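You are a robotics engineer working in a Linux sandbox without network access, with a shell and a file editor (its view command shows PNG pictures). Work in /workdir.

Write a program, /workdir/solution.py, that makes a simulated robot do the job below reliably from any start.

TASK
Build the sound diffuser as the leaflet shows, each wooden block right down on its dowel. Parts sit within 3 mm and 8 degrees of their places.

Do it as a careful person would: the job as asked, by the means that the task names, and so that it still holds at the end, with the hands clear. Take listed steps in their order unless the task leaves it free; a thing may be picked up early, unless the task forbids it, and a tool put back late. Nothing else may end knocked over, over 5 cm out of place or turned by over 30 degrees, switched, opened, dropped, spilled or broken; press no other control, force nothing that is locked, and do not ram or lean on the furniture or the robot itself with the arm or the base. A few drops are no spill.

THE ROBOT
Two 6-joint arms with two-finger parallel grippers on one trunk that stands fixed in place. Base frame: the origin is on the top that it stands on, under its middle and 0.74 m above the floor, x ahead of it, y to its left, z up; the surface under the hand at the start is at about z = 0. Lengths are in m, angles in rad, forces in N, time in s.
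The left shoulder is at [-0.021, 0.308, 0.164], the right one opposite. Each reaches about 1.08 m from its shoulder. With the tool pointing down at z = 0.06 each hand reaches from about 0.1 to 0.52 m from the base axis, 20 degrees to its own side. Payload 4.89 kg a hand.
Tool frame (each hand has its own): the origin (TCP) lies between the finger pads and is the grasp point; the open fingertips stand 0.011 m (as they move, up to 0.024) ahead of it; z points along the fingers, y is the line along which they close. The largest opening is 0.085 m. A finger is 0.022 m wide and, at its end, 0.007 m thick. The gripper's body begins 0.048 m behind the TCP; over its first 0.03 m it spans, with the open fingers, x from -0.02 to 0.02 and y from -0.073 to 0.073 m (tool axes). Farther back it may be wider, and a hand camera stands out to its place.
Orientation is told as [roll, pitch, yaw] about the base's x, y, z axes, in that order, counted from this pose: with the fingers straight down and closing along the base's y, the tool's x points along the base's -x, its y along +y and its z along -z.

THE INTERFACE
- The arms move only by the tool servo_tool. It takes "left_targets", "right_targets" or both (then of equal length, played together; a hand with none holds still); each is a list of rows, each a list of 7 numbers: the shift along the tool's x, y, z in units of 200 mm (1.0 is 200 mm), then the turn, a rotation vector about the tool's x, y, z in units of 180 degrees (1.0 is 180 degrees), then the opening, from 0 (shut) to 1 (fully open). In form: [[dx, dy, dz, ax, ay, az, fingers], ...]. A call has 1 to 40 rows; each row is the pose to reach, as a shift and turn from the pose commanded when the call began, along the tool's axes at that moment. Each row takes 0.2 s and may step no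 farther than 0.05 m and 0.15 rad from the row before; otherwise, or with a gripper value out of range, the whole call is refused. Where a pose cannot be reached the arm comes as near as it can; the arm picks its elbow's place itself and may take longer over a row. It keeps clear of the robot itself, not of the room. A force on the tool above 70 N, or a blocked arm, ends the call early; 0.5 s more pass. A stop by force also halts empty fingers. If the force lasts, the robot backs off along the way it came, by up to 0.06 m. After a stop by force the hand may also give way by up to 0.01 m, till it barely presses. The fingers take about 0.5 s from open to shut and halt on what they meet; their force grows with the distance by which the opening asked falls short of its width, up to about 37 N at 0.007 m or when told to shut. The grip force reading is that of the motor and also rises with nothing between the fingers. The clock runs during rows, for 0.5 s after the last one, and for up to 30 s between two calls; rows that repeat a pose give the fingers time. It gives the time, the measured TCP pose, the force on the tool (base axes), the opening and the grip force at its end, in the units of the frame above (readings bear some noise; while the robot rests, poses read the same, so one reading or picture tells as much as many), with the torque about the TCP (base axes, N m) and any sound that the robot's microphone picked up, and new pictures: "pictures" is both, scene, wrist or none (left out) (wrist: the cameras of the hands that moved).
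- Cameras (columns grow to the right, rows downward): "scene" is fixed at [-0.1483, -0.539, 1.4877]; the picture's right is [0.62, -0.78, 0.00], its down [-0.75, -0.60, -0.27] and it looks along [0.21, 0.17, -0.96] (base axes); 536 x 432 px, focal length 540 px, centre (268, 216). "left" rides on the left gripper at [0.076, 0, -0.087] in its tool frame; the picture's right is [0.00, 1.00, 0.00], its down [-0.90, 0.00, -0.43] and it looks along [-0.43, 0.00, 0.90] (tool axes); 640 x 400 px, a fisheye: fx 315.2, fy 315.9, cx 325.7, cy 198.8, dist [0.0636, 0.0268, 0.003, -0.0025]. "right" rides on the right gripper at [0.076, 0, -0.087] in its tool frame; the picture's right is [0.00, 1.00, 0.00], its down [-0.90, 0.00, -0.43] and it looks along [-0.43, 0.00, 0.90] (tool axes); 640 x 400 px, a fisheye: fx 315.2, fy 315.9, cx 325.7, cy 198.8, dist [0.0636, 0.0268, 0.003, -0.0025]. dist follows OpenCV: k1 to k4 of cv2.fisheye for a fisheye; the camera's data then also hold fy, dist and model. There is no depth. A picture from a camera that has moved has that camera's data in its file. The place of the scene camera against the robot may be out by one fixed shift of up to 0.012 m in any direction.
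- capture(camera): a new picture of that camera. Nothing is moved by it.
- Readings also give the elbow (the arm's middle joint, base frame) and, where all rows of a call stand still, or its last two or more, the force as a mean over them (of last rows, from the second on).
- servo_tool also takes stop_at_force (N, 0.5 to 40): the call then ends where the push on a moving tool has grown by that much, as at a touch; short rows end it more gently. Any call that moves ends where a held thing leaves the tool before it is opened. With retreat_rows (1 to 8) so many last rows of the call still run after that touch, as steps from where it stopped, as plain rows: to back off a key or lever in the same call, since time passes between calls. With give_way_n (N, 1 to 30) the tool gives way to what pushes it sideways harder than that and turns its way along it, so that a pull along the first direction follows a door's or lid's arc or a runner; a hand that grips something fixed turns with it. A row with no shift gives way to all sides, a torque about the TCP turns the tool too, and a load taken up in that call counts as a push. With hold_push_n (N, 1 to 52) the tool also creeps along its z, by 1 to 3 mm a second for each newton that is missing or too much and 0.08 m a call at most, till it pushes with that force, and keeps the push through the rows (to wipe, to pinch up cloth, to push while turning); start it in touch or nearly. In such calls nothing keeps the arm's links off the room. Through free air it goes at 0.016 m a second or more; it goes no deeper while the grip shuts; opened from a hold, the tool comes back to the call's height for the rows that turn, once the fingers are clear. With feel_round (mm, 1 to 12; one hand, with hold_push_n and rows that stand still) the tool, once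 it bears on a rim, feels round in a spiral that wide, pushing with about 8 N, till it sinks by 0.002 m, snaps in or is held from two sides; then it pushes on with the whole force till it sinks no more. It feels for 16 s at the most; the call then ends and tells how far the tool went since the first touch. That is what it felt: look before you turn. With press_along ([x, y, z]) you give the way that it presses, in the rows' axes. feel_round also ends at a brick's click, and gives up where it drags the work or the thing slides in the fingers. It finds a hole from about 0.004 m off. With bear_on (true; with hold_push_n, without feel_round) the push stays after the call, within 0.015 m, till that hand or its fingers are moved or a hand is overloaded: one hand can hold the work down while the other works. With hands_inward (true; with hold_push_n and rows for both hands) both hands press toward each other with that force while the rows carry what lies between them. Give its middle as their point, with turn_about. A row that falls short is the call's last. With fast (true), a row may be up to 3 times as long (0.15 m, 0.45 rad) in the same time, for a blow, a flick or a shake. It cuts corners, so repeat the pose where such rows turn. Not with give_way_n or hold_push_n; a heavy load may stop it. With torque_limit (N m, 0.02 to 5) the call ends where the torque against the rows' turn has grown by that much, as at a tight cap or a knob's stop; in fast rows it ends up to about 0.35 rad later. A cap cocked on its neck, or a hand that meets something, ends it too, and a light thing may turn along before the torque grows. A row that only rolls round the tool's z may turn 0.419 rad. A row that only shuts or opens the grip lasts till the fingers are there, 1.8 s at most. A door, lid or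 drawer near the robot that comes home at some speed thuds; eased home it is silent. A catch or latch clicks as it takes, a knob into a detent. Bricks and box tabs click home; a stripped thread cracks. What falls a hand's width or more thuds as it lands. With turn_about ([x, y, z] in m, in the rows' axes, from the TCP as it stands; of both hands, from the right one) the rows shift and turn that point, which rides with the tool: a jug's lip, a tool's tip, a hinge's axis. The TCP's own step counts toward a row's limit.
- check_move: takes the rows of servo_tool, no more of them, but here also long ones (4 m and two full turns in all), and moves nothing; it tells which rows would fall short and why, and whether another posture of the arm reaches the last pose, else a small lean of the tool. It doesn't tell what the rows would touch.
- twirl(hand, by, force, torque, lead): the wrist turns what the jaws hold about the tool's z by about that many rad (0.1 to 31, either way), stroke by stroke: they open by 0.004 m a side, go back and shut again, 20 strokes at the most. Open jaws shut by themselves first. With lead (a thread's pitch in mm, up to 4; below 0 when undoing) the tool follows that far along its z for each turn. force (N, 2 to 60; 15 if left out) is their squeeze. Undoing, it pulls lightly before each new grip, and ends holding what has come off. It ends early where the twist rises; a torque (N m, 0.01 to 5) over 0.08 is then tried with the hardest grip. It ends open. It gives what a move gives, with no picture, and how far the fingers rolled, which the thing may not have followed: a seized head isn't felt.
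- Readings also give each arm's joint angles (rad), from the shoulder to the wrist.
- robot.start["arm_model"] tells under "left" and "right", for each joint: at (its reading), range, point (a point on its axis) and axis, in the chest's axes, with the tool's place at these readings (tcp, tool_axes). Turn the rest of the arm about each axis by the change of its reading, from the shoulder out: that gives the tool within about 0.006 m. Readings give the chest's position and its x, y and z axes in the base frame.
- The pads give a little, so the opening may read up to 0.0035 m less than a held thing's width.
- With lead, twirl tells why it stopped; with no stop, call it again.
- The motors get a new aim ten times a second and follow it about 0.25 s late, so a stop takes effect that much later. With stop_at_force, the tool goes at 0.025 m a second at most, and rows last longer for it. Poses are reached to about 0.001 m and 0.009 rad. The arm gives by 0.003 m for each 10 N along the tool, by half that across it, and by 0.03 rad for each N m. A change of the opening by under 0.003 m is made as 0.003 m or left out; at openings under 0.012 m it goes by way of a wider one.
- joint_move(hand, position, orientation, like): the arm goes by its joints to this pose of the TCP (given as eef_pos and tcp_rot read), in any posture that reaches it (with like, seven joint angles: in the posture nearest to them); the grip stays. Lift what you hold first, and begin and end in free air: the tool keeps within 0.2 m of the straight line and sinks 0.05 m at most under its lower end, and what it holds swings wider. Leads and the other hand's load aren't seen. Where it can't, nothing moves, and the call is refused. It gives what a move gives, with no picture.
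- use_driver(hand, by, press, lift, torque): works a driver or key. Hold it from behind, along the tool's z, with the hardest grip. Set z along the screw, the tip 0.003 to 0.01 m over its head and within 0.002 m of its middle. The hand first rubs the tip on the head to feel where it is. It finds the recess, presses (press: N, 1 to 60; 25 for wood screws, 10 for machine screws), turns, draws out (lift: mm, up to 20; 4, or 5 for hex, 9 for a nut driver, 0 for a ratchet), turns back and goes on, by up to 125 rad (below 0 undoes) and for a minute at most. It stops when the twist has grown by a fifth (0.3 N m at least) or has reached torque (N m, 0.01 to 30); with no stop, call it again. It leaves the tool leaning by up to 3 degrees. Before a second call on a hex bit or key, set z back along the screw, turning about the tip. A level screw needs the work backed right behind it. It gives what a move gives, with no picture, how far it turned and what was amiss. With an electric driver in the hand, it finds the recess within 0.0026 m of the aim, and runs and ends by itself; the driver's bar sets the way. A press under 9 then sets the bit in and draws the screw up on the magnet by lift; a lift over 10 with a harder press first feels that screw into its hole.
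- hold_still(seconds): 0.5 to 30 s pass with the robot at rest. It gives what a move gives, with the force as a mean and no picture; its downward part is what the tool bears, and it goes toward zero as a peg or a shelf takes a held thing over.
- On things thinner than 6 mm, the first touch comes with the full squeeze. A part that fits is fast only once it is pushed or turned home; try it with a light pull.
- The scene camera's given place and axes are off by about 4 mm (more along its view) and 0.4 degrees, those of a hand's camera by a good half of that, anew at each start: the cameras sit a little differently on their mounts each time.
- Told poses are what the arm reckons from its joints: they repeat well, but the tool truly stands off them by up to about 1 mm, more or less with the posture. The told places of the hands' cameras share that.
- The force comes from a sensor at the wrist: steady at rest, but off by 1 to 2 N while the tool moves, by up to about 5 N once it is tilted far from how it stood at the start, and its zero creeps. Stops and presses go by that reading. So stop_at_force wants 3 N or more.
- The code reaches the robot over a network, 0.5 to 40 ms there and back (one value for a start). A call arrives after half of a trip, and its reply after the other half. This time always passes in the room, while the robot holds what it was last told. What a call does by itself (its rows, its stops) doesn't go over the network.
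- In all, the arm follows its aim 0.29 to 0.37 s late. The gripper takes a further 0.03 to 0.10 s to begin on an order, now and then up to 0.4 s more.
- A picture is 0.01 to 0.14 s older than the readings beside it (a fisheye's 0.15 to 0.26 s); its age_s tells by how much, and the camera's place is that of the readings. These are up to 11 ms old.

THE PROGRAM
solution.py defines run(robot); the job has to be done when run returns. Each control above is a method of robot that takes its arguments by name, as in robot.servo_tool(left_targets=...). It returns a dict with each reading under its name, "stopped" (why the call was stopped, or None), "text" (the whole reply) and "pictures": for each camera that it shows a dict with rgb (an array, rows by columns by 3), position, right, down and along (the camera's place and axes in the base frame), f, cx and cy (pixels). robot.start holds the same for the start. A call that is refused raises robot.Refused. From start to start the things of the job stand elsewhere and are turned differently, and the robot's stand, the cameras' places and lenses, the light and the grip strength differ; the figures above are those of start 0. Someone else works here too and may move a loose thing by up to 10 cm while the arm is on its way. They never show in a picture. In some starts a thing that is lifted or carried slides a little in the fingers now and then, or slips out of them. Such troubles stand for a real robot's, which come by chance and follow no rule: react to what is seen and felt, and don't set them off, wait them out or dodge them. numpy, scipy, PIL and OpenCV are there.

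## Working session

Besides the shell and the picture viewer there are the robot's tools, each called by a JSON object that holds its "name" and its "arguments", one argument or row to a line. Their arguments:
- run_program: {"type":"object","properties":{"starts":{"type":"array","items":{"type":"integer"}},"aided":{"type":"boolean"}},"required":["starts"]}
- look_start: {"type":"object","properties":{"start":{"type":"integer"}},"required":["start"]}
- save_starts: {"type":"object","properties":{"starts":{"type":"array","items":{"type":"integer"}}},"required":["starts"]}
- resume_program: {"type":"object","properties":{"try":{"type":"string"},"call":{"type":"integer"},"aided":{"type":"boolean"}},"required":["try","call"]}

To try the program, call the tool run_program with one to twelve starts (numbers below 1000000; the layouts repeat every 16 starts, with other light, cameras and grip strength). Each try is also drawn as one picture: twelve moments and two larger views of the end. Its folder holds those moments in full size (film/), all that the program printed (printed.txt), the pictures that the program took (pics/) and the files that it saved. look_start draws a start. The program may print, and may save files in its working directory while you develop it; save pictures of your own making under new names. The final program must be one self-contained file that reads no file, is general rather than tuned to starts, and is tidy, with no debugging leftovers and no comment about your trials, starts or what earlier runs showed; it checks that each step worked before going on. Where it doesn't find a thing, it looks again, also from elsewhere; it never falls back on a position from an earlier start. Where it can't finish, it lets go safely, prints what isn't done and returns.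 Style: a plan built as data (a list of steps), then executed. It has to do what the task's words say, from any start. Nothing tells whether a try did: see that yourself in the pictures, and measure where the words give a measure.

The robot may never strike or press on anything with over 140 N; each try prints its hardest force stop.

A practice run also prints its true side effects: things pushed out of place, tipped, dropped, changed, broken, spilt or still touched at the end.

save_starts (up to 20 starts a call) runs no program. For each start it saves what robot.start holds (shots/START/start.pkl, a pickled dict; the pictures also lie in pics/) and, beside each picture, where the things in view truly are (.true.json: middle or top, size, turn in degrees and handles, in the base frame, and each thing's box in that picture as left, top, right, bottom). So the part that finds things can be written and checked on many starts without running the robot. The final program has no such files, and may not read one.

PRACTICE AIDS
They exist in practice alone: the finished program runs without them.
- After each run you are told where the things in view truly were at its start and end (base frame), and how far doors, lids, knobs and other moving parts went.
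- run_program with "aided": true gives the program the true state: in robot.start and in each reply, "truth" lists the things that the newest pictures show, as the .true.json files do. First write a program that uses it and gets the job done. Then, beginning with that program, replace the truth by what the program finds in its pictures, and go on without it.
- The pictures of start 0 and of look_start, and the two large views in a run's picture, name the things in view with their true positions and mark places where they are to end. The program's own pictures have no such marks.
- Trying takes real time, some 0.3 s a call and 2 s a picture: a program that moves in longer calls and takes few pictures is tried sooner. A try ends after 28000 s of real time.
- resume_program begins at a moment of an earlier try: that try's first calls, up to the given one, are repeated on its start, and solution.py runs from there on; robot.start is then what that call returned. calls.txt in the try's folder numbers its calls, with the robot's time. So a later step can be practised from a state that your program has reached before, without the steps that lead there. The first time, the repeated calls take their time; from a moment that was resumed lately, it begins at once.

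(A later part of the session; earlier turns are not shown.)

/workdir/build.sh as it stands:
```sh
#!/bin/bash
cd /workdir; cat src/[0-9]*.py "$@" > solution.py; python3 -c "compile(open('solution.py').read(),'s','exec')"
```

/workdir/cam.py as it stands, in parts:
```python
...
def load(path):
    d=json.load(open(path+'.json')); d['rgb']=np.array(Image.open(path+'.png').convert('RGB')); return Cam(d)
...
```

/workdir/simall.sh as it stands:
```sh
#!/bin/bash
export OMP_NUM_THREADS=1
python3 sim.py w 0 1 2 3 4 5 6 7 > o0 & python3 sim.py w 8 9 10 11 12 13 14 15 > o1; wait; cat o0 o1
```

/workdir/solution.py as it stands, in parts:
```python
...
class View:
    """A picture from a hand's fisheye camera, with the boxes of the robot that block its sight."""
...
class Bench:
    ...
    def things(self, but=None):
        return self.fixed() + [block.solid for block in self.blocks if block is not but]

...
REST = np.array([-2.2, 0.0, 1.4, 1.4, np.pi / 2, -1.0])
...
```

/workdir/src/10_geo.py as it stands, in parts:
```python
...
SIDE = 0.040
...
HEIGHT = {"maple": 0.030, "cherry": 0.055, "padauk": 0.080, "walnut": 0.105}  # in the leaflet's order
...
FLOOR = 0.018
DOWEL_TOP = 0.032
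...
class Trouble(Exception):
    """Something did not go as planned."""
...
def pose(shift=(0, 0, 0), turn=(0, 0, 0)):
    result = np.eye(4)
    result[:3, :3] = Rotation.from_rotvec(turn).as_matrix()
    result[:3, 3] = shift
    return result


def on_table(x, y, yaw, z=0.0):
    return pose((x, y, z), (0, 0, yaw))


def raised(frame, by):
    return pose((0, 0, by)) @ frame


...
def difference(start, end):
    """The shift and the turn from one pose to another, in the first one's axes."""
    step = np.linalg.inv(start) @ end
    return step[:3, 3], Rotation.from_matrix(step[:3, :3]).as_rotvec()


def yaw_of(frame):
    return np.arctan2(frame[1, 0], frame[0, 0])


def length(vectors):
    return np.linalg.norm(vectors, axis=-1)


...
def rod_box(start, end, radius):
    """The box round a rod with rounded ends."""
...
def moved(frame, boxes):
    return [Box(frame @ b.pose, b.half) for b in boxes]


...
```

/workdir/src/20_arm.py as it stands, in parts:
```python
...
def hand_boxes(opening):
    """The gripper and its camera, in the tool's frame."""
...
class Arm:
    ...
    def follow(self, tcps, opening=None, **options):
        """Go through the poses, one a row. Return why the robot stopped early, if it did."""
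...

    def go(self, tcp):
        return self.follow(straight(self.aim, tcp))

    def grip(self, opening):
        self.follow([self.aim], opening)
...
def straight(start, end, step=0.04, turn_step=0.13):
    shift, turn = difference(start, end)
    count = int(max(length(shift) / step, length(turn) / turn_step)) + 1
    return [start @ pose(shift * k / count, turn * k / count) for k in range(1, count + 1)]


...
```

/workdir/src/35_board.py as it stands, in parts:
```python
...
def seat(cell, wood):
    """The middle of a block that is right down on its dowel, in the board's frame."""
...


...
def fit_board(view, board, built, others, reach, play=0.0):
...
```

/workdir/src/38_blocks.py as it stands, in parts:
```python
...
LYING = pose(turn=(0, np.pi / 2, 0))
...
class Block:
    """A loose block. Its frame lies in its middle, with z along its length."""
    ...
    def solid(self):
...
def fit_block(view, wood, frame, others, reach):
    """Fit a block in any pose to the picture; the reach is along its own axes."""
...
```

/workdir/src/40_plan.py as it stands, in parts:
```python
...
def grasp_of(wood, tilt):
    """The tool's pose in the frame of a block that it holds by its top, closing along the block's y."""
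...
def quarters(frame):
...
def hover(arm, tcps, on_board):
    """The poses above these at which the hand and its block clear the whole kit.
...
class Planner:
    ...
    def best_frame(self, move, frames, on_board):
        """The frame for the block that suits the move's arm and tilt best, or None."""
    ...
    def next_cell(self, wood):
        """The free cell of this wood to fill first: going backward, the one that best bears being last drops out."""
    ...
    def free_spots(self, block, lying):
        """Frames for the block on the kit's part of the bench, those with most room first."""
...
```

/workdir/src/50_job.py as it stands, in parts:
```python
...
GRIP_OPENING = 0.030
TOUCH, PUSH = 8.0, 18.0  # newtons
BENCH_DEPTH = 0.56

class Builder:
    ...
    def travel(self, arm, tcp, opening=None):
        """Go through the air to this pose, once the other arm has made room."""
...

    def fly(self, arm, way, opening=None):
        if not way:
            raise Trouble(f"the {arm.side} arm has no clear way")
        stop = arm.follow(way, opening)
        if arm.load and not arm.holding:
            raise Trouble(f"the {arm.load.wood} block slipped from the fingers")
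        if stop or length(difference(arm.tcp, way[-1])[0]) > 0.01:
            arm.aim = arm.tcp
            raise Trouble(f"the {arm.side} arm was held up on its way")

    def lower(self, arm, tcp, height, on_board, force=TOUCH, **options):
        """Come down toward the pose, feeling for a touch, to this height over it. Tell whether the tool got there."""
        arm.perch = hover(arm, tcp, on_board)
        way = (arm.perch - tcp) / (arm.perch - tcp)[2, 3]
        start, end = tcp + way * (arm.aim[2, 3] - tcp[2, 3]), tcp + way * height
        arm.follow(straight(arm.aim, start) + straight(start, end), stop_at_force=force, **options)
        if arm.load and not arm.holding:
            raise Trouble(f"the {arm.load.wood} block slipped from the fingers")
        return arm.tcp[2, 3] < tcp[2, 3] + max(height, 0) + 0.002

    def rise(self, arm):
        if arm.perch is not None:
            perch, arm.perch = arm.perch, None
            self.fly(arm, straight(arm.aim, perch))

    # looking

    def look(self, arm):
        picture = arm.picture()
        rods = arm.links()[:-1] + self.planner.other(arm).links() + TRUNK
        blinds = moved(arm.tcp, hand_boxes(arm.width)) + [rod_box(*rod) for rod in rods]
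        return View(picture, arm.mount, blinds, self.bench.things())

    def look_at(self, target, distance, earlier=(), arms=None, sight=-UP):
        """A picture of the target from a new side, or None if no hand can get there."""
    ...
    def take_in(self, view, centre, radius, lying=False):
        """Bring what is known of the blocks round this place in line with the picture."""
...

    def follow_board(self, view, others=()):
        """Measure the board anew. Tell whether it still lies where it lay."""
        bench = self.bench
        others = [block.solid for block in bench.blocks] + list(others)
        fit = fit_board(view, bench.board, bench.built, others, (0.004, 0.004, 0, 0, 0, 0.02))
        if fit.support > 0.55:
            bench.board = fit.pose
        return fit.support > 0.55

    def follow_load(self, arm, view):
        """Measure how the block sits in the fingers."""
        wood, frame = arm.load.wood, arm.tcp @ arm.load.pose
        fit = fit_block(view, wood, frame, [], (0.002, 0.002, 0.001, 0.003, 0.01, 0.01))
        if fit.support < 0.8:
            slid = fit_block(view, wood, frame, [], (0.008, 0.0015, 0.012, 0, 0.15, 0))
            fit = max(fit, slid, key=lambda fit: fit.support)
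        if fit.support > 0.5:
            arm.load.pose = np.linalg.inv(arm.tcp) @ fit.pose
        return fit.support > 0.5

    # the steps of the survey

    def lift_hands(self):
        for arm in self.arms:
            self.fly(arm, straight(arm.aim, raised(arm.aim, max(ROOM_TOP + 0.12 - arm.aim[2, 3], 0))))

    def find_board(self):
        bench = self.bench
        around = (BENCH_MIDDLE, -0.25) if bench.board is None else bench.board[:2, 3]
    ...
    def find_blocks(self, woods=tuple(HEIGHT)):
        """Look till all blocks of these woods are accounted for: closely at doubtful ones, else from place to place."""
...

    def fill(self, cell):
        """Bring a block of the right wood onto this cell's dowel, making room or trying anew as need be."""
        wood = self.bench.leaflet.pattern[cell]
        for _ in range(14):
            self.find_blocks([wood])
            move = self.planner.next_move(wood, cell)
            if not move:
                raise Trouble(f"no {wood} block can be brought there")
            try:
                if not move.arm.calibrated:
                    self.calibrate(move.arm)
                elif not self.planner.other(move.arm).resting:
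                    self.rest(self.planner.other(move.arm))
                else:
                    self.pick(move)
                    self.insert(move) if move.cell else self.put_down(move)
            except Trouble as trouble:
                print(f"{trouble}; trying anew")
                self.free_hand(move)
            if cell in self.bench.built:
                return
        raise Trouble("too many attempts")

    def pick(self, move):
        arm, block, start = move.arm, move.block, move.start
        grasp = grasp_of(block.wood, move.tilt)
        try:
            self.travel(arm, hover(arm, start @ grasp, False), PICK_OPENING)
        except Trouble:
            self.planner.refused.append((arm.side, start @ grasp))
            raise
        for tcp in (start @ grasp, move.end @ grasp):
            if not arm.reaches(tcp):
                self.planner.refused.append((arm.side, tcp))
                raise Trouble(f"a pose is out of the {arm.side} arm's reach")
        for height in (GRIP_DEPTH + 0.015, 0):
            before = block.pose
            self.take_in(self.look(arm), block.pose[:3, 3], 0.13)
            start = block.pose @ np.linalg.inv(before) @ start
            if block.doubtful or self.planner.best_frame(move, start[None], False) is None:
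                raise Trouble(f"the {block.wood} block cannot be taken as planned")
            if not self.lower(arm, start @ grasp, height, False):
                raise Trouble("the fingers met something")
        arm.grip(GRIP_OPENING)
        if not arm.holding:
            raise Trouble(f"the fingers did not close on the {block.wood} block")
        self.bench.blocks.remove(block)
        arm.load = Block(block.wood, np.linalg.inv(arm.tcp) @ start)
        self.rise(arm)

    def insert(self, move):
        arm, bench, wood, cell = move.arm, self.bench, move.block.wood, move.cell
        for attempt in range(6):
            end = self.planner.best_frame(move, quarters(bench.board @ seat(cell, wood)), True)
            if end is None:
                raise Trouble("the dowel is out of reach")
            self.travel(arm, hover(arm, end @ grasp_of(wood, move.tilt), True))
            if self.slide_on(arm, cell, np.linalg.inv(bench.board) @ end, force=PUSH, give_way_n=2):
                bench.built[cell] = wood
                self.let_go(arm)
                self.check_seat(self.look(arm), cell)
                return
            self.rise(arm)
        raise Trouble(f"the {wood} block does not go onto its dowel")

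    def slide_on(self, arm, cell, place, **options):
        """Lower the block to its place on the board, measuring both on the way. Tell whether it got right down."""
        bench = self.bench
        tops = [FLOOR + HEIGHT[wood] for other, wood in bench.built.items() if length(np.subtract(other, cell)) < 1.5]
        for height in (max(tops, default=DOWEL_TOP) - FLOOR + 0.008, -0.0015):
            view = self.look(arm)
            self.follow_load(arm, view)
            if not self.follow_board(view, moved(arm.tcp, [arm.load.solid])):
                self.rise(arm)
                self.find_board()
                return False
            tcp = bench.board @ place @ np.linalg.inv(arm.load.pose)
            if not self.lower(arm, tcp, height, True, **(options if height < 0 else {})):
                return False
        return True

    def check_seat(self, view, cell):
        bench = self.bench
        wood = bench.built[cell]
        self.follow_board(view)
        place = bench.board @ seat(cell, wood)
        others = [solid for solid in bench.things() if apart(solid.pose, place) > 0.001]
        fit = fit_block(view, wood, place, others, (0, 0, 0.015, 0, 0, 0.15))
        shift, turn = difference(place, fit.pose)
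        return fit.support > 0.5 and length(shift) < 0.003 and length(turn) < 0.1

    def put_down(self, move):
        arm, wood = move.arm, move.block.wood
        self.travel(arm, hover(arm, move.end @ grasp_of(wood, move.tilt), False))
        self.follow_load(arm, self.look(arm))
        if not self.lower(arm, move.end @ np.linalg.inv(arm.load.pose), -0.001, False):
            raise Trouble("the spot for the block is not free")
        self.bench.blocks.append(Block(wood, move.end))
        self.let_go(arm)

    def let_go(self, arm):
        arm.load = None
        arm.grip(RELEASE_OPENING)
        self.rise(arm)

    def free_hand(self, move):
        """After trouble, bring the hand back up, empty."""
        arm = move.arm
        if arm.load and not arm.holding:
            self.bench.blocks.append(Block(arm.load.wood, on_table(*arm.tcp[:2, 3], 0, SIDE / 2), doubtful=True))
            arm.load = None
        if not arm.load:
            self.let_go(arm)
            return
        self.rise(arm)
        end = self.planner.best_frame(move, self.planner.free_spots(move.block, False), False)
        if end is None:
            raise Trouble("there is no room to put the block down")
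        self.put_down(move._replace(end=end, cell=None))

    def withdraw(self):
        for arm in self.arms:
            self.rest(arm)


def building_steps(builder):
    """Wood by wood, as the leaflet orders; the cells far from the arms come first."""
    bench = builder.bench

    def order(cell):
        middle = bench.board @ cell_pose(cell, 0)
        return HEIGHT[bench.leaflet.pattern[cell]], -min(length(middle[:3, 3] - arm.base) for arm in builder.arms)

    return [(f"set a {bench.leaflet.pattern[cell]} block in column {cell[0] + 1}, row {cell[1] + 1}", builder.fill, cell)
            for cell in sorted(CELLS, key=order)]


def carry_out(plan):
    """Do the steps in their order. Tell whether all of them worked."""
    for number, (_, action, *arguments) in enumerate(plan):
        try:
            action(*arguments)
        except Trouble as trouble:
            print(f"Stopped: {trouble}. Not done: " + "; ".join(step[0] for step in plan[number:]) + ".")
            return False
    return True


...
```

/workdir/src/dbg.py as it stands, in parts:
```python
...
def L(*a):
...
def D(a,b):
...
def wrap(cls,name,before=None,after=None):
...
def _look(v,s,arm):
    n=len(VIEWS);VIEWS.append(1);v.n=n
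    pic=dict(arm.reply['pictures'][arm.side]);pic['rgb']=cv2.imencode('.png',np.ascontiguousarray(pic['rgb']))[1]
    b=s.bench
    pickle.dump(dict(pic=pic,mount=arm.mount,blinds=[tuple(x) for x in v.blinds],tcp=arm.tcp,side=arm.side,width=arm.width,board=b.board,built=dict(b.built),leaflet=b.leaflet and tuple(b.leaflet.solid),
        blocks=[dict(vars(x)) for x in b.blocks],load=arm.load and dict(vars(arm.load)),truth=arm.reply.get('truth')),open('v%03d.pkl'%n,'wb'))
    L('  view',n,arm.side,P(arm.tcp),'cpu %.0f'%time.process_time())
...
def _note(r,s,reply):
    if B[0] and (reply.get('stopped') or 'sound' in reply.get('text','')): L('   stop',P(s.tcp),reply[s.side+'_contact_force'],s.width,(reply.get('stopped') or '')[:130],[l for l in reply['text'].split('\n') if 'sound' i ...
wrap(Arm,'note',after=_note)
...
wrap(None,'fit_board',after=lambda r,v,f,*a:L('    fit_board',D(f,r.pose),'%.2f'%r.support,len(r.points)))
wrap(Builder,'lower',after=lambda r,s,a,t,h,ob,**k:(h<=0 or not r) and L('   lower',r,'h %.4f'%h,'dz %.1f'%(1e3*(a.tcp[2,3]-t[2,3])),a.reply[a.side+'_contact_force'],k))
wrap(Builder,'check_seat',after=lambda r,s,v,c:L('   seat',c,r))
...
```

```bash
cd /workdir; python3 - <<'E'
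s=open('src/20_arm.py').read()
s=s.replace('''    def go(self, tcp):
        return self.follow(straight(self.aim, tcp))

''','''    def feel_round(self):
        """Press downward and feel round in a small spiral, till the load sinks."""
        self.follow([self.aim] * 2, hold_push_n=10, feel_round=2.5, press_along=list(-self.aim[2, :3]))
        self.aim = self.tcp

''')
open('src/20_arm.py','w').write(s)

s=open('src/50_job.py').read()
s=s.replace("TOUCH, PUSH = 8.0, 18.0  # newtons\n","TOUCH = 7.0  # newtons\n")
a=s.index("    def fly(self");b=s.index("    # looking")
s=s[:a]+'''    def fly(self, arm, way, opening=None):
        if not way:
            raise Trouble(f"the {arm.side} arm has no clear way")
        stop = arm.follow(way, opening)
        if not stop and length(difference(arm.tcp, way[-1])[0]) > 0.004:
            arm.aim = arm.tcp
            stop = arm.follow(straight(arm.aim, way[-1]))
        self.check_grip(arm)
        if stop or length(difference(arm.tcp, way[-1])[0]) > 0.01:
            arm.aim = arm.tcp
            raise Trouble(f"the {arm.side} arm was held up on its way")

    def check_grip(self, arm):
        if arm.load and not arm.holding:
            raise Trouble(f"the {arm.load.wood} block slipped from the fingers")

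    def lower(self, arm, tcp, height, on_board):
        """Come down toward the pose, to this height over it, or till the tool touches. Tell whether it touched.

        A height below the pose asks for a touch, and the way is taken more slowly.
        """
        arm.perch = hover(arm, tcp, on_board)
        way = (arm.perch - tcp) / (arm.perch - tcp)[2, 3]
        start, end = tcp + way * (arm.aim[2, 3] - tcp[2, 3]), tcp + way * height
        stop = arm.follow(straight(arm.aim, start) + straight(start, end, 0.003 if height < 0 else 0.04), stop_at_force=TOUCH)
        self.check_grip(arm)
        return bool(stop)

    def rise(self, arm):
        if arm.perch is not None:
            perch, arm.perch = arm.perch, None
            self.fly(arm, straight(arm.aim, raised(arm.aim, 0.02)) + straight(raised(arm.aim, 0.02), perch))

'''+s[b:]
a=s.index("    def follow_board(self");b=s.index("    # the steps of the survey")
s=s[:a]+'''    def follow_board(self, view, others=()):
        """Measure the board anew. Return its pose as this picture has it, or None if it is not where it lay."""
        bench = self.bench
        others = [block.solid for block in bench.blocks] + list(others)
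        fit = fit_board(view, bench.board, bench.built, others, (0.005, 0.005, 0, 0, 0, 0.03), (0, 0, 0.001, 0.004, 0.004, 0))
        if fit.support < 0.55:
            return None
        bench.board = on_table(*fit.pose[:2, 3], yaw_of(fit.pose))
        return fit.pose

    def follow_load(self, arm, view):
        """Measure how the block sits in the fingers; it may have slid or turned in them."""
        wood, frame, near = arm.load.wood, arm.tcp @ arm.load.pose, (0.002, 0.002, 0.001, 0.003, 0.01, 0.01)
        fit = fit_block(view, wood, frame, [], near)
        for turn in (0, -0.25, 0.25, -0.5, 0.5):
            if fit.support < 0.85:
                guess = arm.tcp @ pose((0, 0, 0.012), (0, turn, 0)) @ pose((0, 0, -0.012)) @ arm.load.pose
                slid = fit_block(view, wood, guess, [], (0.008, 0.001, 0.012, 0, 0.15, 0))
                slid = fit_block(view, wood, slid.pose, [], near)
                if slid.support * len(slid.points) > 1.1 * fit.support * len(fit.points):
                    fit = slid
        if fit.support > 0.5:
            arm.load.pose = np.linalg.inv(arm.tcp) @ fit.pose

'''+s[b:]
s=s.replace('''    def fill(self, cell):
        """Bring a block of the right wood onto this cell's dowel, making room or trying anew as need be."""
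        wood = self.bench.leaflet.pattern[cell]
        for _ in range(14):
            self.find_blocks([wood])
''','''    def set_block(self, wood):
        """Bring a block of this wood onto one of its dowels, making room or trying anew as need be."""
        for _ in range(20):
            self.find_blocks([wood])
            cell = self.planner.next_cell(wood)
''')
s=s.replace('''            if not self.lower(arm, start @ grasp, height, False):
                raise Trouble("the fingers met something")''','''            if self.lower(arm, start @ grasp, height, False):
                raise Trouble("the fingers met something")''')
a=s.index("    def insert(self");b=s.index("    def check_seat(")
s=s[:a]+'''    def insert(self, move):
        arm, bench, wood, cell = move.arm, self.bench, move.block.wood, move.cell
        for _ in range(4):
            end = self.planner.best_frame(move, quarters(bench.board @ seat(cell, wood)), True)
            if end is None:
                raise Trouble("the dowel is out of reach")
            self.travel(arm, hover(arm, end @ grasp_of(wood, move.tilt), True))
            if self.slide_on(arm, cell, np.linalg.inv(bench.board) @ end):
                bench.built[cell] = wood
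                self.let_go(arm)
                self.check_seat(self.look(arm), cell)
                return
            self.rise(arm)
        raise Trouble(f"the {wood} block does not go onto its dowel")

    def slide_on(self, arm, cell, place):
        """Lower the block to its place on the board, measuring both on the way. Tell whether it got right down."""
        bench = self.bench
        tops = [FLOOR + HEIGHT[wood] for other, wood in bench.built.items() if length(np.subtract(other, cell)) < 1.5]
        for height in (max(tops, default=DOWEL_TOP) - FLOOR + 0.008, -0.005):
            view = self.look(arm)
            self.follow_load(arm, view)
            board = self.follow_board(view, moved(arm.tcp, [arm.load.solid]))
            if board is None:
                self.rise(arm)
                self.find_board()
                return False
            if self.lower(arm, board @ place @ np.linalg.inv(arm.load.pose), height, True) != (height < 0):
                return False
        for _ in range(3):
            if self.clearance(arm) > FLOOR + 0.006:
                arm.feel_round()
                self.check_grip(arm)
            if self.clearance(arm) > FLOOR + 0.006:
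                self.follow_load(arm, self.look(arm))
        return self.clearance(arm) < FLOOR + 0.006

    def clearance(self, arm):
        """How high the held block's underside is over the bench."""
        frame = arm.tcp @ arm.load.pose
        return frame[2, 3] - abs(frame[2, :3]) @ arm.load.solid.half

'''+s[b:]
a=s.index("    def put_down(self");b=s.index("    def let_go(")
s=s[:a]+'''    def put_down(self, move):
        arm, wood = move.arm, move.block.wood
        self.travel(arm, hover(arm, move.end @ grasp_of(wood, move.tilt), False))
        for height in (0.02, -0.012):
            view = self.look(arm)
            self.follow_load(arm, view)
            self.take_in(view, move.end[:3, 3], 0.13)
            if self.planner.best_frame(move, move.end[None], False) is None \\
                    or self.lower(arm, move.end @ np.linalg.inv(arm.load.pose), height, False) and self.clearance(arm) > 0.012:
                raise Trouble("the spot for the block is not free")
        self.bench.blocks.append(Block(wood, move.end))
        self.let_go(arm)

'''+s[b:]
a=s.index("    def free_hand(self");b=s.index("    def withdraw(")
s=s[:a]+'''    def free_hand(self, move):
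        """After trouble, bring the hand back up, empty."""
        arm = move.arm
        for _ in range(4):
            try:
                if arm.load and not arm.holding:
                    self.bench.blocks.append(Block(arm.load.wood, on_table(*arm.tcp[:2, 3], 0, SIDE / 2), doubtful=True))
                    arm.load = None
                if not arm.load:
                    return self.let_go(arm)
                self.rise(arm)
                spots = self.planner.free_spots(move.block, False)
                end = self.planner.best_frame(move, spots[length(spots[:, :2, 3] - move.end[:2, 3]) > 0.06], False)
                if end is not None:
                    move = move._replace(end=end, cell=None)
                    return self.put_down(move)
            except Trouble as trouble:
                print(f"{trouble}; trying anew")
        raise Trouble("there is no room to put the block down")

'''+s[b:]
a=s.index("def building_steps(");b=s.index("def carry_out(")
s=s[:a]+'''def building_steps(builder):
    """Wood by wood, as the leaflet orders."""
    woods = list(builder.bench.leaflet.pattern.values())
    return [(f"set {wood} block {n + 1}", builder.set_block, wood) for wood in HEIGHT for n in range(woods.count(wood))]


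'''+s[b:]
s=s.replace('''        blinds = moved(arm.tcp, hand_boxes(arm.width)) + [rod_box(*rod) for rod in rods]
''','''        blinds = moved(arm.tcp, hand_boxes(arm.width)) + [rod_box(*rod) for rod in rods]
''')
open('src/50_job.py','w').write(s)

s=open('src/dbg.py').read()
s=s.replace("""(h<=0 or not r) and L('   lower',r,'h %.4f'%h,'dz %.1f'%(1e3*(a.tcp[2,3]-t[2,3])),a.reply[a.side+'_contact_force'],k))""","""(setattr(a,'target',t),(h<=0 or r) and L('   lower',r,'h %.4f'%h,'dz %.1f'%(1e3*(a.tcp[2,3]-t[2,3])),D(t,a.tcp),a.reply[a.side+'_contact_force'])))
wrap(Arm,'feel_round',after=lambda r,a:L('   FEEL',a.load.wood,'dz %.1f'%(1e3*(a.tcp[2,3]-a.target[2,3])),D(a.target,a.tcp),a.reply['text'].split('clock')[0][:200].replace('\\n',' ')))
def _fl(s,a,v):
    v.before=a.load.pose
wrap(Builder,'follow_load',before=_fl,after=lambda r,s,a,v:length(difference(v.before,a.load.pose)[0])>.003 and L('   SLID',D(v.before,a.load.pose)))""")
s=s.replace("if B[0] and (reply.get('stopped') or 'sound' in reply.get('text',''))","if B[0] and (reply.get('stopped') and 'changed by as much' not in reply['stopped'] or 'sound' in reply.get('text',''))")
open('src/dbg.py','w').write(s)
E
grep -n "held\|blinds" src/50_job.py | head
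```

```text
40:            raise Trouble(f"the {arm.side} arm was held up on its way")
68:        blinds = moved(arm.tcp, hand_boxes(arm.width)) + [rod_box(*rod) for rod in rods]
69:        return View(picture, arm.mount, blinds, self.bench.things())
297:        """How high the held block's underside is over the bench."""
```

```bash
cd /workdir; python3 - <<'E'
s=open('src/50_job.py').read()
s=s.replace("straight(arm.aim, raised(arm.aim, 0.02)) + straight(raised(arm.aim, 0.02), perch))","straight(arm.aim, perch))")
s=s.replace('''    def look(self, arm):
        picture = arm.picture()
''','''    def look(self, arm):
        """Take a picture; it also tells how a held block sits."""
        picture = arm.picture()
        self.check_grip(arm)
''')
s=s.replace('''        return View(picture, arm.mount, blinds, self.bench.things())
''','''        view = View(picture, arm.mount, blinds, self.bench.things())
        if arm.load:
            self.follow_load(arm, view)
            view.blinds += moved(arm.tcp, [arm.load.solid])
        return view
''')
s=s.replace('''    def follow_board(self, view, others=()):''','''    def follow_board(self, view):''').replace(" for block in bench.blocks] + list(others)"," for block in bench.blocks]")
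s=s.replace('''            view = self.look(arm)
            self.follow_load(arm, view)
            board = self.follow_board(view, moved(arm.tcp, [arm.load.solid]))
''','''            board = self.follow_board(self.look(arm))
''')
s=s.replace('''                self.follow_load(arm, self.look(arm))
''','''                self.look(arm)
''')
s=s.replace('''            view = self.look(arm)
            self.follow_load(arm, view)
            self.take_in(view, move.end[:3, 3], 0.13)
''','''            self.take_in(self.look(arm), move.end[:3, 3], 0.13)
''')
open('src/50_job.py','w').write(s)
s=open('src/20_arm.py').read()
s=s.replace('''press_along=list(-self.aim[2, :3]))
        self.aim = self.tcp
''','''press_along=(-self.aim[2, :3]).tolist())
        self.aim, self.perch = self.tcp, raised(self.tcp, self.perch[2, 3] - self.tcp[2, 3])
''')
open('src/20_arm.py','w').write(s)
s=open('src/dbg.py').read()
s=s.replace("blinds=[tuple(x) for x in v.blinds]","blinds=[tuple(x) for x in v.blinds[:len(v.blinds)-bool(arm.load)]]")
open('src/dbg.py','w').write(s)
E
./build.sh src/dbg.py; python3 -m pyflakes solution.py 2>&1 | head
```

```text
python3.13: No module named pyflakes
```

{"name": "run_program", "arguments": {
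  "starts": [17,18,19,21,26,27,28,30]
}}

```text
start 17: the program ran to its end; ended at 1101 s after 355 calls; force stops 0; side effects: none; picture: runs/013_start17/film.png
truly, at the start (base frame, m): dowel board middle [0.265, -0.077, 0.016], turned -88.0 degrees; padauk block middle [0.375, -0.496, 0.04], turned -52.0 degrees; maple block middle [0.164, -0.319, 0.015], turned 117.0 degrees; walnut block middle [0.448, -0.381, 0.053], turned -97.0 degrees; cherry block middle [0.26, -0.586, 0.028], turned 76.0 degrees; padauk block middle [0.26, -0.307, 0.04], turned -92.0 degrees; cherry block middle [0.053, -0.301, 0.028], turned -107.0 degrees; walnut block middle [0.334, -0.341, 0.053], turned -91.0 degrees; cherry block middle [0.383, 0.324, 0.028], turned -123.0 degrees; padauk block middle [0.279, -0.232, 0.04], turned -84.0 degrees; maple block middle [0.111, -0.245, 0.015], turned -112.0 degrees; walnut block middle [0.376, -0.273, 0.053], turned -74.0 degrees; maple block middle [0.277, 0.343, 0.015], turned -65.0 degrees; padauk block middle [0.254, 0.257, 0.04], turned -83.0 degrees; maple block middle [0.047, 0.196, 0.015], turned -112.0 degrees; walnut block middle [0.354, 0.193, 0.053], turned -58.0 degrees
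truly, at the end (base frame, m): dowel board middle [0.262, -0.076, 0.016], turned -88.0 degrees; padauk block middle [0.375, -0.496, 0.04], turned -52.0 degrees; maple block middle [0.294, -0.159, 0.033], turned 2.0 degrees; walnut block middle [0.448, -0.381, 0.053], turned -97.0 degrees; cherry block middle [0.078, 0.154, 0.02], turned -108.0 degrees; padauk block middle [0.047, -0.167, 0.04], turned -90.0 degrees; cherry block middle [0.034, -0.246, 0.028], turned -103.0 degrees; walnut block middle [0.334, -0.341, 0.053], turned -91.0 degrees; cherry block middle [0.289, 0.009, 0.046], turned 92.0 degrees; padauk block middle [0.279, -0.232, 0.04], turned -84.0 degrees; maple block middle [0.248, -0.034, 0.033], turned 103.0 degrees; walnut block middle [0.376, -0.273, 0.053], turned -74.0 degrees; maple block middle [0.25, -0.119, 0.033], turned 91.0 degrees; padauk block middle [0.254, 0.257, 0.04], turned -83.0 degrees; maple block middle [0.332, -0.032, 0.033], turned 96.0 degrees; walnut block middle [0.354, 0.193, 0.053], turned -58.0 degrees
the cherry block slipped from the fingers; trying anew
the cherry block does not go onto its dowel; trying anew
the cherry block slipped from the fingers; trying anew
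the cherry block slipped from the fingers; trying anew
Stopped: no cherry block can be brought there. Not done: set cherry block 4; set cherry block 5; set padauk block 1; set padauk block 2; set padauk block 3; set padauk block 4; set padauk block 5; set walnut block 1; set walnut block 2; set walnut block 3; set walnut block 4; set walnut block 5.

start 18: the program ran to its end; ended at 1209 s after 476 calls; force stops 0; side effects: none; picture: runs/013_start18/film.png
truly, at the start (base frame, m): dowel board middle [0.256, -0.305, 0.016], turned -93.0 degrees; padauk block middle [0.36, -0.74, 0.04], turned -179.0 degrees; maple block middle [0.192, -0.664, 0.015], turned -156.0 degrees; walnut block middle [0.482, -0.666, 0.053], turned -101.0 degrees; cherry block middle [0.151, -0.764, 0.028], turned 9.0 degrees; padauk block middle [0.283, -0.582, 0.04], turned -101.0 degrees; cherry block middle [0.118, -0.54, 0.028], turned -65.0 degrees; walnut block middle [0.416, -0.595, 0.053], turned -108.0 degrees; cherry block middle [0.291, 0.099, 0.028], turned 37.0 degrees; padauk block middle [0.28, -0.471, 0.04], turned 177.0 degrees; maple block middle [0.206, -0.509, 0.015], turned -100.0 degrees; walnut block middle [0.416, -0.46, 0.053], turned -121.0 degrees; maple block middle [0.201, 0.107, 0.015], turned -80.0 degrees; padauk block middle [0.394, 0.014, 0.04], turned -76.0 degrees; maple block middle [0.318, 0.025, 0.015], turned -89.0 degrees; walnut block middle [0.372, -0.057, 0.053], turned -56.0 degrees
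truly, at the end (base frame, m): dowel board middle [0.256, -0.306, 0.016], turned -93.0 degrees; padauk block middle [0.322, -0.394, 0.058], turned -92.0 degrees; maple block middle [0.329, -0.269, 0.033], turned 87.0 degrees; walnut block middle [0.247, -0.222, 0.071], turned -93.0 degrees; cherry block middle [0.289, -0.224, 0.046], turned 176.0 degrees; padauk block middle [0.331, -0.227, 0.058], turned 177.0 degrees; cherry block middle [0.324, -0.352, 0.046], turned -94.0 degrees; walnut block middle [0.199, -0.346, 0.071], turned -92.0 degrees; cherry block middle [0.285, -0.308, 0.046], turned -3.0 degrees; padauk block middle [0.243, -0.306, 0.058], turned 87.0 degrees; maple block middle [0.24, -0.348, 0.033], turned -93.0 degrees; walnut block middle [0.238, -0.389, 0.071], turned -93.0 degrees; maple block middle [0.205, -0.22, 0.033], turned 177.0 degrees; padauk block middle [0.282, -0.35, 0.058], turned 87.0 degrees; maple block middle [0.28, -0.392, 0.033], turned -3.0 degrees; walnut block middle [0.327, -0.31, 0.071], turned -93.0 degrees
The diffuser is built.

start 19: the simulator could not run this start; take another

start 21: the program ran to its end; ended at 578 s after 211 calls; force stops 0; side effects: none; picture: runs/013_start21/film.png
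truly, at the start (base frame, m): dowel board middle [0.305, -0.428, 0.016], turned 101.0 degrees; padauk block middle [0.289, -0.837, 0.04], turned -122.0 degrees; maple block middle [0.194, -0.713, 0.015], turned -123.0 degrees; walnut block middle [0.482, -0.657, 0.053], turned -116.0 degrees; cherry block middle [0.091, -0.737, 0.028], turned 87.0 degrees; padauk block middle [0.287, -0.674, 0.04], turned -92.0 degrees; cherry block middle [0.123, -0.583, 0.028], turned -99.0 degrees; walnut block middle [0.361, -0.68, 0.053], turned -76.0 degrees; cherry block middle [0.325, 0.031, 0.028], turned -161.0 degrees; padauk block middle [0.296, -0.618, 0.04], turned -91.0 degrees; maple block middle [0.214, -0.603, 0.015], turned -82.0 degrees; walnut block middle [0.371, -0.601, 0.053], turned -61.0 degrees; maple block middle [0.087, -0.092, 0.015], turned 19.0 degrees; padauk block middle [0.336, -0.08, 0.04], turned -105.0 degrees; maple block middle [0.182, -0.082, 0.015], turned -124.0 degrees; walnut block middle [0.383, -0.164, 0.053], turned -110.0 degrees
truly, at the end (base frame, m): dowel board middle [0.305, -0.428, 0.016], turned 101.0 degrees; padauk block middle [0.289, -0.837, 0.04], turned -122.0 degrees; maple block middle [0.375, -0.5, 0.033], turned 100.0 degrees; walnut block middle [0.482, -0.657, 0.053], turned -116.0 degrees; cherry block middle [0.359, -0.418, 0.046], turned -169.0 degrees; padauk block middle [0.287, -0.674, 0.04], turned -92.0 degrees; cherry block middle [0.343, -0.336, 0.046], turned -79.0 degrees; walnut block middle [0.361, -0.68, 0.053], turned -76.0 degrees; cherry block middle [0.292, -0.517, 0.046], turned -169.0 degrees; padauk block middle [0.296, -0.618, 0.04], turned -91.0 degrees; maple block middle [0.309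, -0.384, 0.033], turned -169.0 degrees; walnut block middle [0.371, -0.601, 0.053], turned -61.0 degrees; maple block middle [0.326, -0.467, 0.033], turned 11.0 degrees; padauk block middle [0.336, -0.08, 0.04], turned -105.0 degrees; maple block middle [0.243, -0.483, 0.033], turned 11.0 degrees; walnut block middle [0.383, -0.164, 0.053], turned -110.0 degrees
the cherry block slipped from the fingers; trying anew
Stopped: no cherry block can be brought there. Not done: set cherry block 4; set cherry block 5; set padauk block 1; set padauk block 2; set padauk block 3; set padauk block 4; set padauk block 5; set walnut block 1; set walnut block 2; set walnut block 3; set walnut block 4; set walnut block 5.

start 26: the program ran to its end; ended at 212 s after 71 calls; force stops 0; side effects: none; picture: runs/013_start26/film.png
truly, at the start (base frame, m): dowel board middle [0.286, -0.512, 0.016], turned -7.0 degrees; padauk block middle [0.293, -0.958, 0.04], turned 124.0 degrees; maple block middle [0.284, -0.878, 0.015], turned -63.0 degrees; walnut block middle [0.42, -0.854, 0.053], turned -70.0 degrees; cherry block middle [0.056, -0.931, 0.028], turned -55.0 degrees; padauk block middle [0.298, -0.785, 0.04], turned -67.0 degrees; cherry block middle [0.102, -0.767, 0.028], turned -125.0 degrees; walnut block middle [0.377, -0.772, 0.053], turned -89.0 degrees; cherry block middle [0.338, -0.172, 0.028], turned 134.0 degrees; padauk block middle [0.279, -0.709, 0.04], turned -118.0 degrees; maple block middle [0.149, -0.683, 0.015], turned 107.0 degrees; walnut block middle [0.387, -0.687, 0.053], turned -94.0 degrees; maple block middle [0.157, -0.161, 0.015], turned -116.0 degrees; padauk block middle [0.461, -0.174, 0.04], turned -51.0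 degrees; maple block middle [0.127, -0.26, 0.015], turned -85.0 degrees; walnut block middle [0.376, -0.249, 0.053], turned -105.0 degrees
truly, at the end (base frame, m): dowel board middle [0.284, -0.51, 0.016], turned -7.0 degrees; padauk block middle [0.293, -0.961, 0.04], turned 125.0 degrees; maple block middle [0.298, -0.879, 0.02], turned -64.0 degrees; walnut block middle [0.42, -0.854, 0.053], turned -70.0 degrees; cherry block middle [0.056, -0.931, 0.028], turned -55.0 degrees; padauk block middle [0.298, -0.785, 0.04], turned -67.0 degrees; cherry block middle [0.102, -0.767, 0.028], turned -125.0 degrees; walnut block middle [0.377, -0.772, 0.053], turned -89.0 degrees; cherry block middle [0.338, -0.172, 0.028], turned 134.0 degrees; padauk block middle [0.279, -0.709, 0.04], turned -118.0 degrees; maple block middle [0.372, -0.492, 0.033], turned 82.0 degrees; walnut block middle [0.387, -0.687, 0.053], turned -94.0 degrees; maple block middle [0.157, -0.161, 0.015], turned -116.0 degrees; padauk block middle [0.461, -0.174, 0.04], turned -51.0 degrees; maple block middle [0.127, -0.26, 0.015], turned -85.0 degrees; walnut block middle [0.376, -0.249, 0.053], turned -105.0 degrees
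the maple block slipped from the fingers; trying anew
Stopped: no maple block can be brought there. Not done: set maple block 2; set maple block 3; set maple block 4; set maple block 5; set cherry block 1; set cherry block 2; set cherry block 3; set cherry block 4; set cherry block 5; set padauk block 1; set padauk block 2; set padauk block 3; set padauk block 4; set padauk block 5; set walnut block 1; set walnut block 2; set walnut block 3; set walnut block 4; set walnut block 5.

start 27: the program ran to its end; ended at 313 s after 112 calls; force stops 0; side effects: none; picture: runs/013_start27/film.png
truly, at the start (base frame, m): dowel board middle [0.294, -0.325, 0.016], turned 22.0 degrees; padauk block middle [0.321, -0.744, 0.04], turned 58.0 degrees; maple block middle [0.233, -0.667, 0.015], turned -158.0 degrees; walnut block middle [0.35, -0.671, 0.053], turned -120.0 degrees; cherry block middle [0.109, -0.639, 0.028], turned -96.0 degrees; padauk block middle [0.292, -0.594, 0.04], turned -63.0 degrees; cherry block middle [0.186, -0.597, 0.028], turned -88.0 degrees; walnut block middle [0.379, -0.591, 0.053], turned 2.0 degrees; cherry block middle [0.284, 0.029, 0.028], turned -5.0 degrees; padauk block middle [0.299, -0.521, 0.04], turned -52.0 degrees; maple block middle [0.196, -0.525, 0.015], turned -119.0 degrees; walnut block middle [0.373, -0.505, 0.053], turned -73.0 degrees; maple block middle [0.281, 0.134, 0.015], turned -122.0 degrees; padauk block middle [0.348, 0.041, 0.04], turned 20.0 degrees; maple block middle [0.254, -0.038, 0.015], turned -110.0 degrees; walnut block middle [0.466, -0.077, 0.053], turned -68.0 degrees
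truly, at the end (base frame, m): dowel board middle [0.291, -0.327, 0.016], turned 22.0 degrees; padauk block middle [0.321, -0.744, 0.04], turned 58.0 degrees; maple block middle [0.358, -0.269, 0.033], turned -67.0 degrees; walnut block middle [0.35, -0.671, 0.053], turned -120.0 degrees; cherry block middle [0.109, -0.639, 0.028], turned -96.0 degrees; padauk block middle [0.292, -0.594, 0.04], turned -63.0 degrees; cherry block middle [0.186, -0.597, 0.028], turned -88.0 degrees; walnut block middle [0.379, -0.591, 0.053], turned 2.0 degrees; cherry block middle [0.284, 0.029, 0.028], turned -5.0 degrees; padauk block middle [0.299, -0.521, 0.04], turned -52.0 degrees; maple block middle [0.196, -0.525, 0.015], turned -119.0 degrees; walnut block middle [0.373, -0.505, 0.053], turned -73.0 degrees; maple block middle [0.335, -0.323, 0.033], turned -158.0 degrees; padauk block middle [0.348, 0.041, 0.04], turned 20.0 degrees; maple block middle [0.226, -0.276, 0.033], turned -158.0 degrees; walnut block middle [0.466, -0.077, 0.053], turned -68.0 degrees
the maple block cannot be taken as planned; trying anew
the maple block slipped from the fingers; trying anew
Stopped: no maple block can be brought there. Not done: set maple block 4; set maple block 5; set cherry block 1; set cherry block 2; set cherry block 3; set cherry block 4; set cherry block 5; set padauk block 1; set padauk block 2; set padauk block 3; set padauk block 4; set padauk block 5; set walnut block 1; set walnut block 2; set walnut block 3; set walnut block 4; set walnut block 5.

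start 28: the program ran to its end; ended at 1132 s after 446 calls; force stops 0; side effects: none; picture: runs/013_start28/film.png
truly, at the start (base frame, m): dowel board middle [0.195, -0.218, 0.016], turned 105.0 degrees; padauk block middle [0.336, -0.679, 0.04], turned 30.0 degrees; maple block middle [0.216, -0.572, 0.015], turned -59.0 degrees; walnut block middle [0.434, -0.541, 0.053], turned -101.0 degrees; cherry block middle [0.114, -0.699, 0.028], turned 175.0 degrees; padauk block middle [0.3, -0.518, 0.04], turned -58.0 degrees; cherry block middle [0.218, -0.484, 0.028], turned 56.0 degrees; walnut block middle [0.444, -0.481, 0.053], turned -89.0 degrees; cherry block middle [0.394, 0.1, 0.028], turned -70.0 degrees; padauk block middle [0.371, -0.33, 0.04], turned -102.0 degrees; maple block middle [0.297, -0.447, 0.015], turned -91.0 degrees; walnut block middle [0.386, -0.409, 0.053], turned 2.0 degrees; maple block middle [0.142, 0.172, 0.015], turned -79.0 degrees; padauk block middle [0.309, 0.104, 0.04], turned 71.0 degrees; maple block middle [0.153, -0.011, 0.015], turned -104.0 degrees; walnut block middle [0.394, 0.01, 0.053], turned -106.0 degrees
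truly, at the end (base frame, m): dowel board middle [0.198, -0.216, 0.016], turned 105.0 degrees; padauk block middle [0.159, -0.183, 0.058], turned 105.0 degrees; maple block middle [0.148, -0.142, 0.033], turned 15.0 degrees; walnut block middle [0.231, -0.294, 0.071], turned 105.0 degrees; cherry block middle [0.23, -0.121, 0.046], turned -75.0 degrees; padauk block middle [0.107, -0.153, 0.058], turned 15.0 degrees; cherry block middle [0.251, -0.202, 0.046], turned 15.0 degrees; walnut block middle [0.129, -0.234, 0.071], turned -76.0 degrees; cherry block middle [0.191, -0.305, 0.046], turned -75.0 degrees; padauk block middle [0.15, -0.315, 0.058], turned -76.0 degrees; maple block middle [0.14, -0.275, 0.033], turned 15.0 degrees; walnut block middle [0.189, -0.131, 0.071], turned -75.0 degrees; maple block middle [0.199, -0.172, 0.033], turned -75.0 degrees; padauk block middle [0.261, -0.243, 0.058], turned -75.0 degrees; maple block middle [0.221, -0.254, 0.033], turned -75.0 degrees; walnut block middle [0.24, -0.161, 0.071], turned 15.0 degrees
The diffuser is built.

start 30: the program ran to its end; ended at 469 s after 223 calls; force stops 0; side effects: none; picture: runs/013_start30/film.png
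truly, at the start (base frame, m): dowel board middle [0.288, -0.041, 0.016], turned -94.0 degrees; padauk block middle [0.342, -0.44, 0.04], turned -65.0 degrees; maple block middle [0.162, -0.266, 0.015], turned -81.0 degrees; walnut block middle [0.46, -0.33, 0.053], turned -84.0 degrees; cherry block middle [0.261, -0.456, 0.028], turned -23.0 degrees; padauk block middle [0.353, -0.316, 0.04], turned -81.0 degrees; cherry block middle [0.227, -0.274, 0.028], turned -92.0 degrees; walnut block middle [0.462, -0.201, 0.053], turned -74.0 degrees; cherry block middle [0.339, 0.4, 0.028], turned -72.0 degrees; padauk block middle [0.279, -0.21, 0.04], turned -91.0 degrees; maple block middle [0.221, -0.205, 0.015], turned -98.0 degrees; walnut block middle [0.356, -0.247, 0.053], turned -90.0 degrees; maple block middle [0.15, 0.279, 0.015], turned -54.0 degrees; padauk block middle [0.38, 0.33, 0.04], turned -88.0 degrees; maple block middle [0.273, 0.321, 0.015], turned -22.0 degrees; walnut block middle [0.385, 0.257, 0.053], turned -63.0 degrees
truly, at the end (base frame, m): dowel board middle [0.291, -0.041, 0.016], turned -95.0 degrees; padauk block middle [0.342, -0.44, 0.04], turned -65.0 degrees; maple block middle [0.274, -0.082, 0.033], turned -5.0 degrees; walnut block middle [0.46, -0.33, 0.053], turned -84.0 degrees; cherry block middle [0.261, -0.456, 0.028], turned -23.0 degrees; padauk block middle [0.353, -0.316, 0.04], turned -81.0 degrees; cherry block middle [0.301, -0.278, 0.02], turned -87.0 degrees; walnut block middle [0.462, -0.201, 0.053], turned -74.0 degrees; cherry block middle [0.339, 0.4, 0.028], turned -72.0 degrees; padauk block middle [0.279, -0.21, 0.04], turned -91.0 degrees; maple block middle [0.221, -0.205, 0.015], turned -98.0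 degrees; walnut block middle [0.356, -0.247, 0.053], turned -90.0 degrees; maple block middle [0.365, -0.006, 0.033], turned 85.0 degrees; padauk block middle [0.38, 0.33, 0.04], turned -88.0 degrees; maple block middle [0.244, 0.047, 0.033], turned 175.0 degrees; walnut block middle [0.385, 0.257, 0.053], turned -63.0 degrees
the cherry block slipped from the fingers; trying anew
the maple block cannot be taken as planned; trying anew
the cherry block cannot be taken as planned; trying anew
the cherry block cannot be taken as planned; trying anew
the cherry block cannot be taken as planned; trying anew
the cherry block cannot be taken as planned; trying anew
the cherry block cannot be taken as planned; trying anew
the cherry block cannot be taken as planned; trying anew
the cherry block cannot be taken as planned; trying anew
the cherry block cannot be taken as planned; trying anew
the cherry block cannot be taken as planned; trying anew
the cherry block cannot be taken as planned; trying anew
the cherry block cannot be taken as planned; trying anew
the cherry block cannot be taken as planned; trying anew
the cherry block cannot be taken as planned; trying anew
the cherry block cannot be taken as planned; trying anew
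the cherry block cannot be taken as planned; trying anew
the cherry block cannot be taken as planned; trying anew
the cherry block cannot be taken as planned; trying anew
the cherry block cannot be taken as planned; trying anew
Stopped: too many attempts. Not done: set maple block 5; set cherry block 1; set cherry block 2; set cherry block 3; set cherry block 4; set cherry block 5; set padauk block 1; set padauk block 2; set padauk block 3; set padauk block 4; set padauk block 5; set walnut block 1; set walnut block 2; set walnut block 3; set walnut block 4; set walnut block 5.
```

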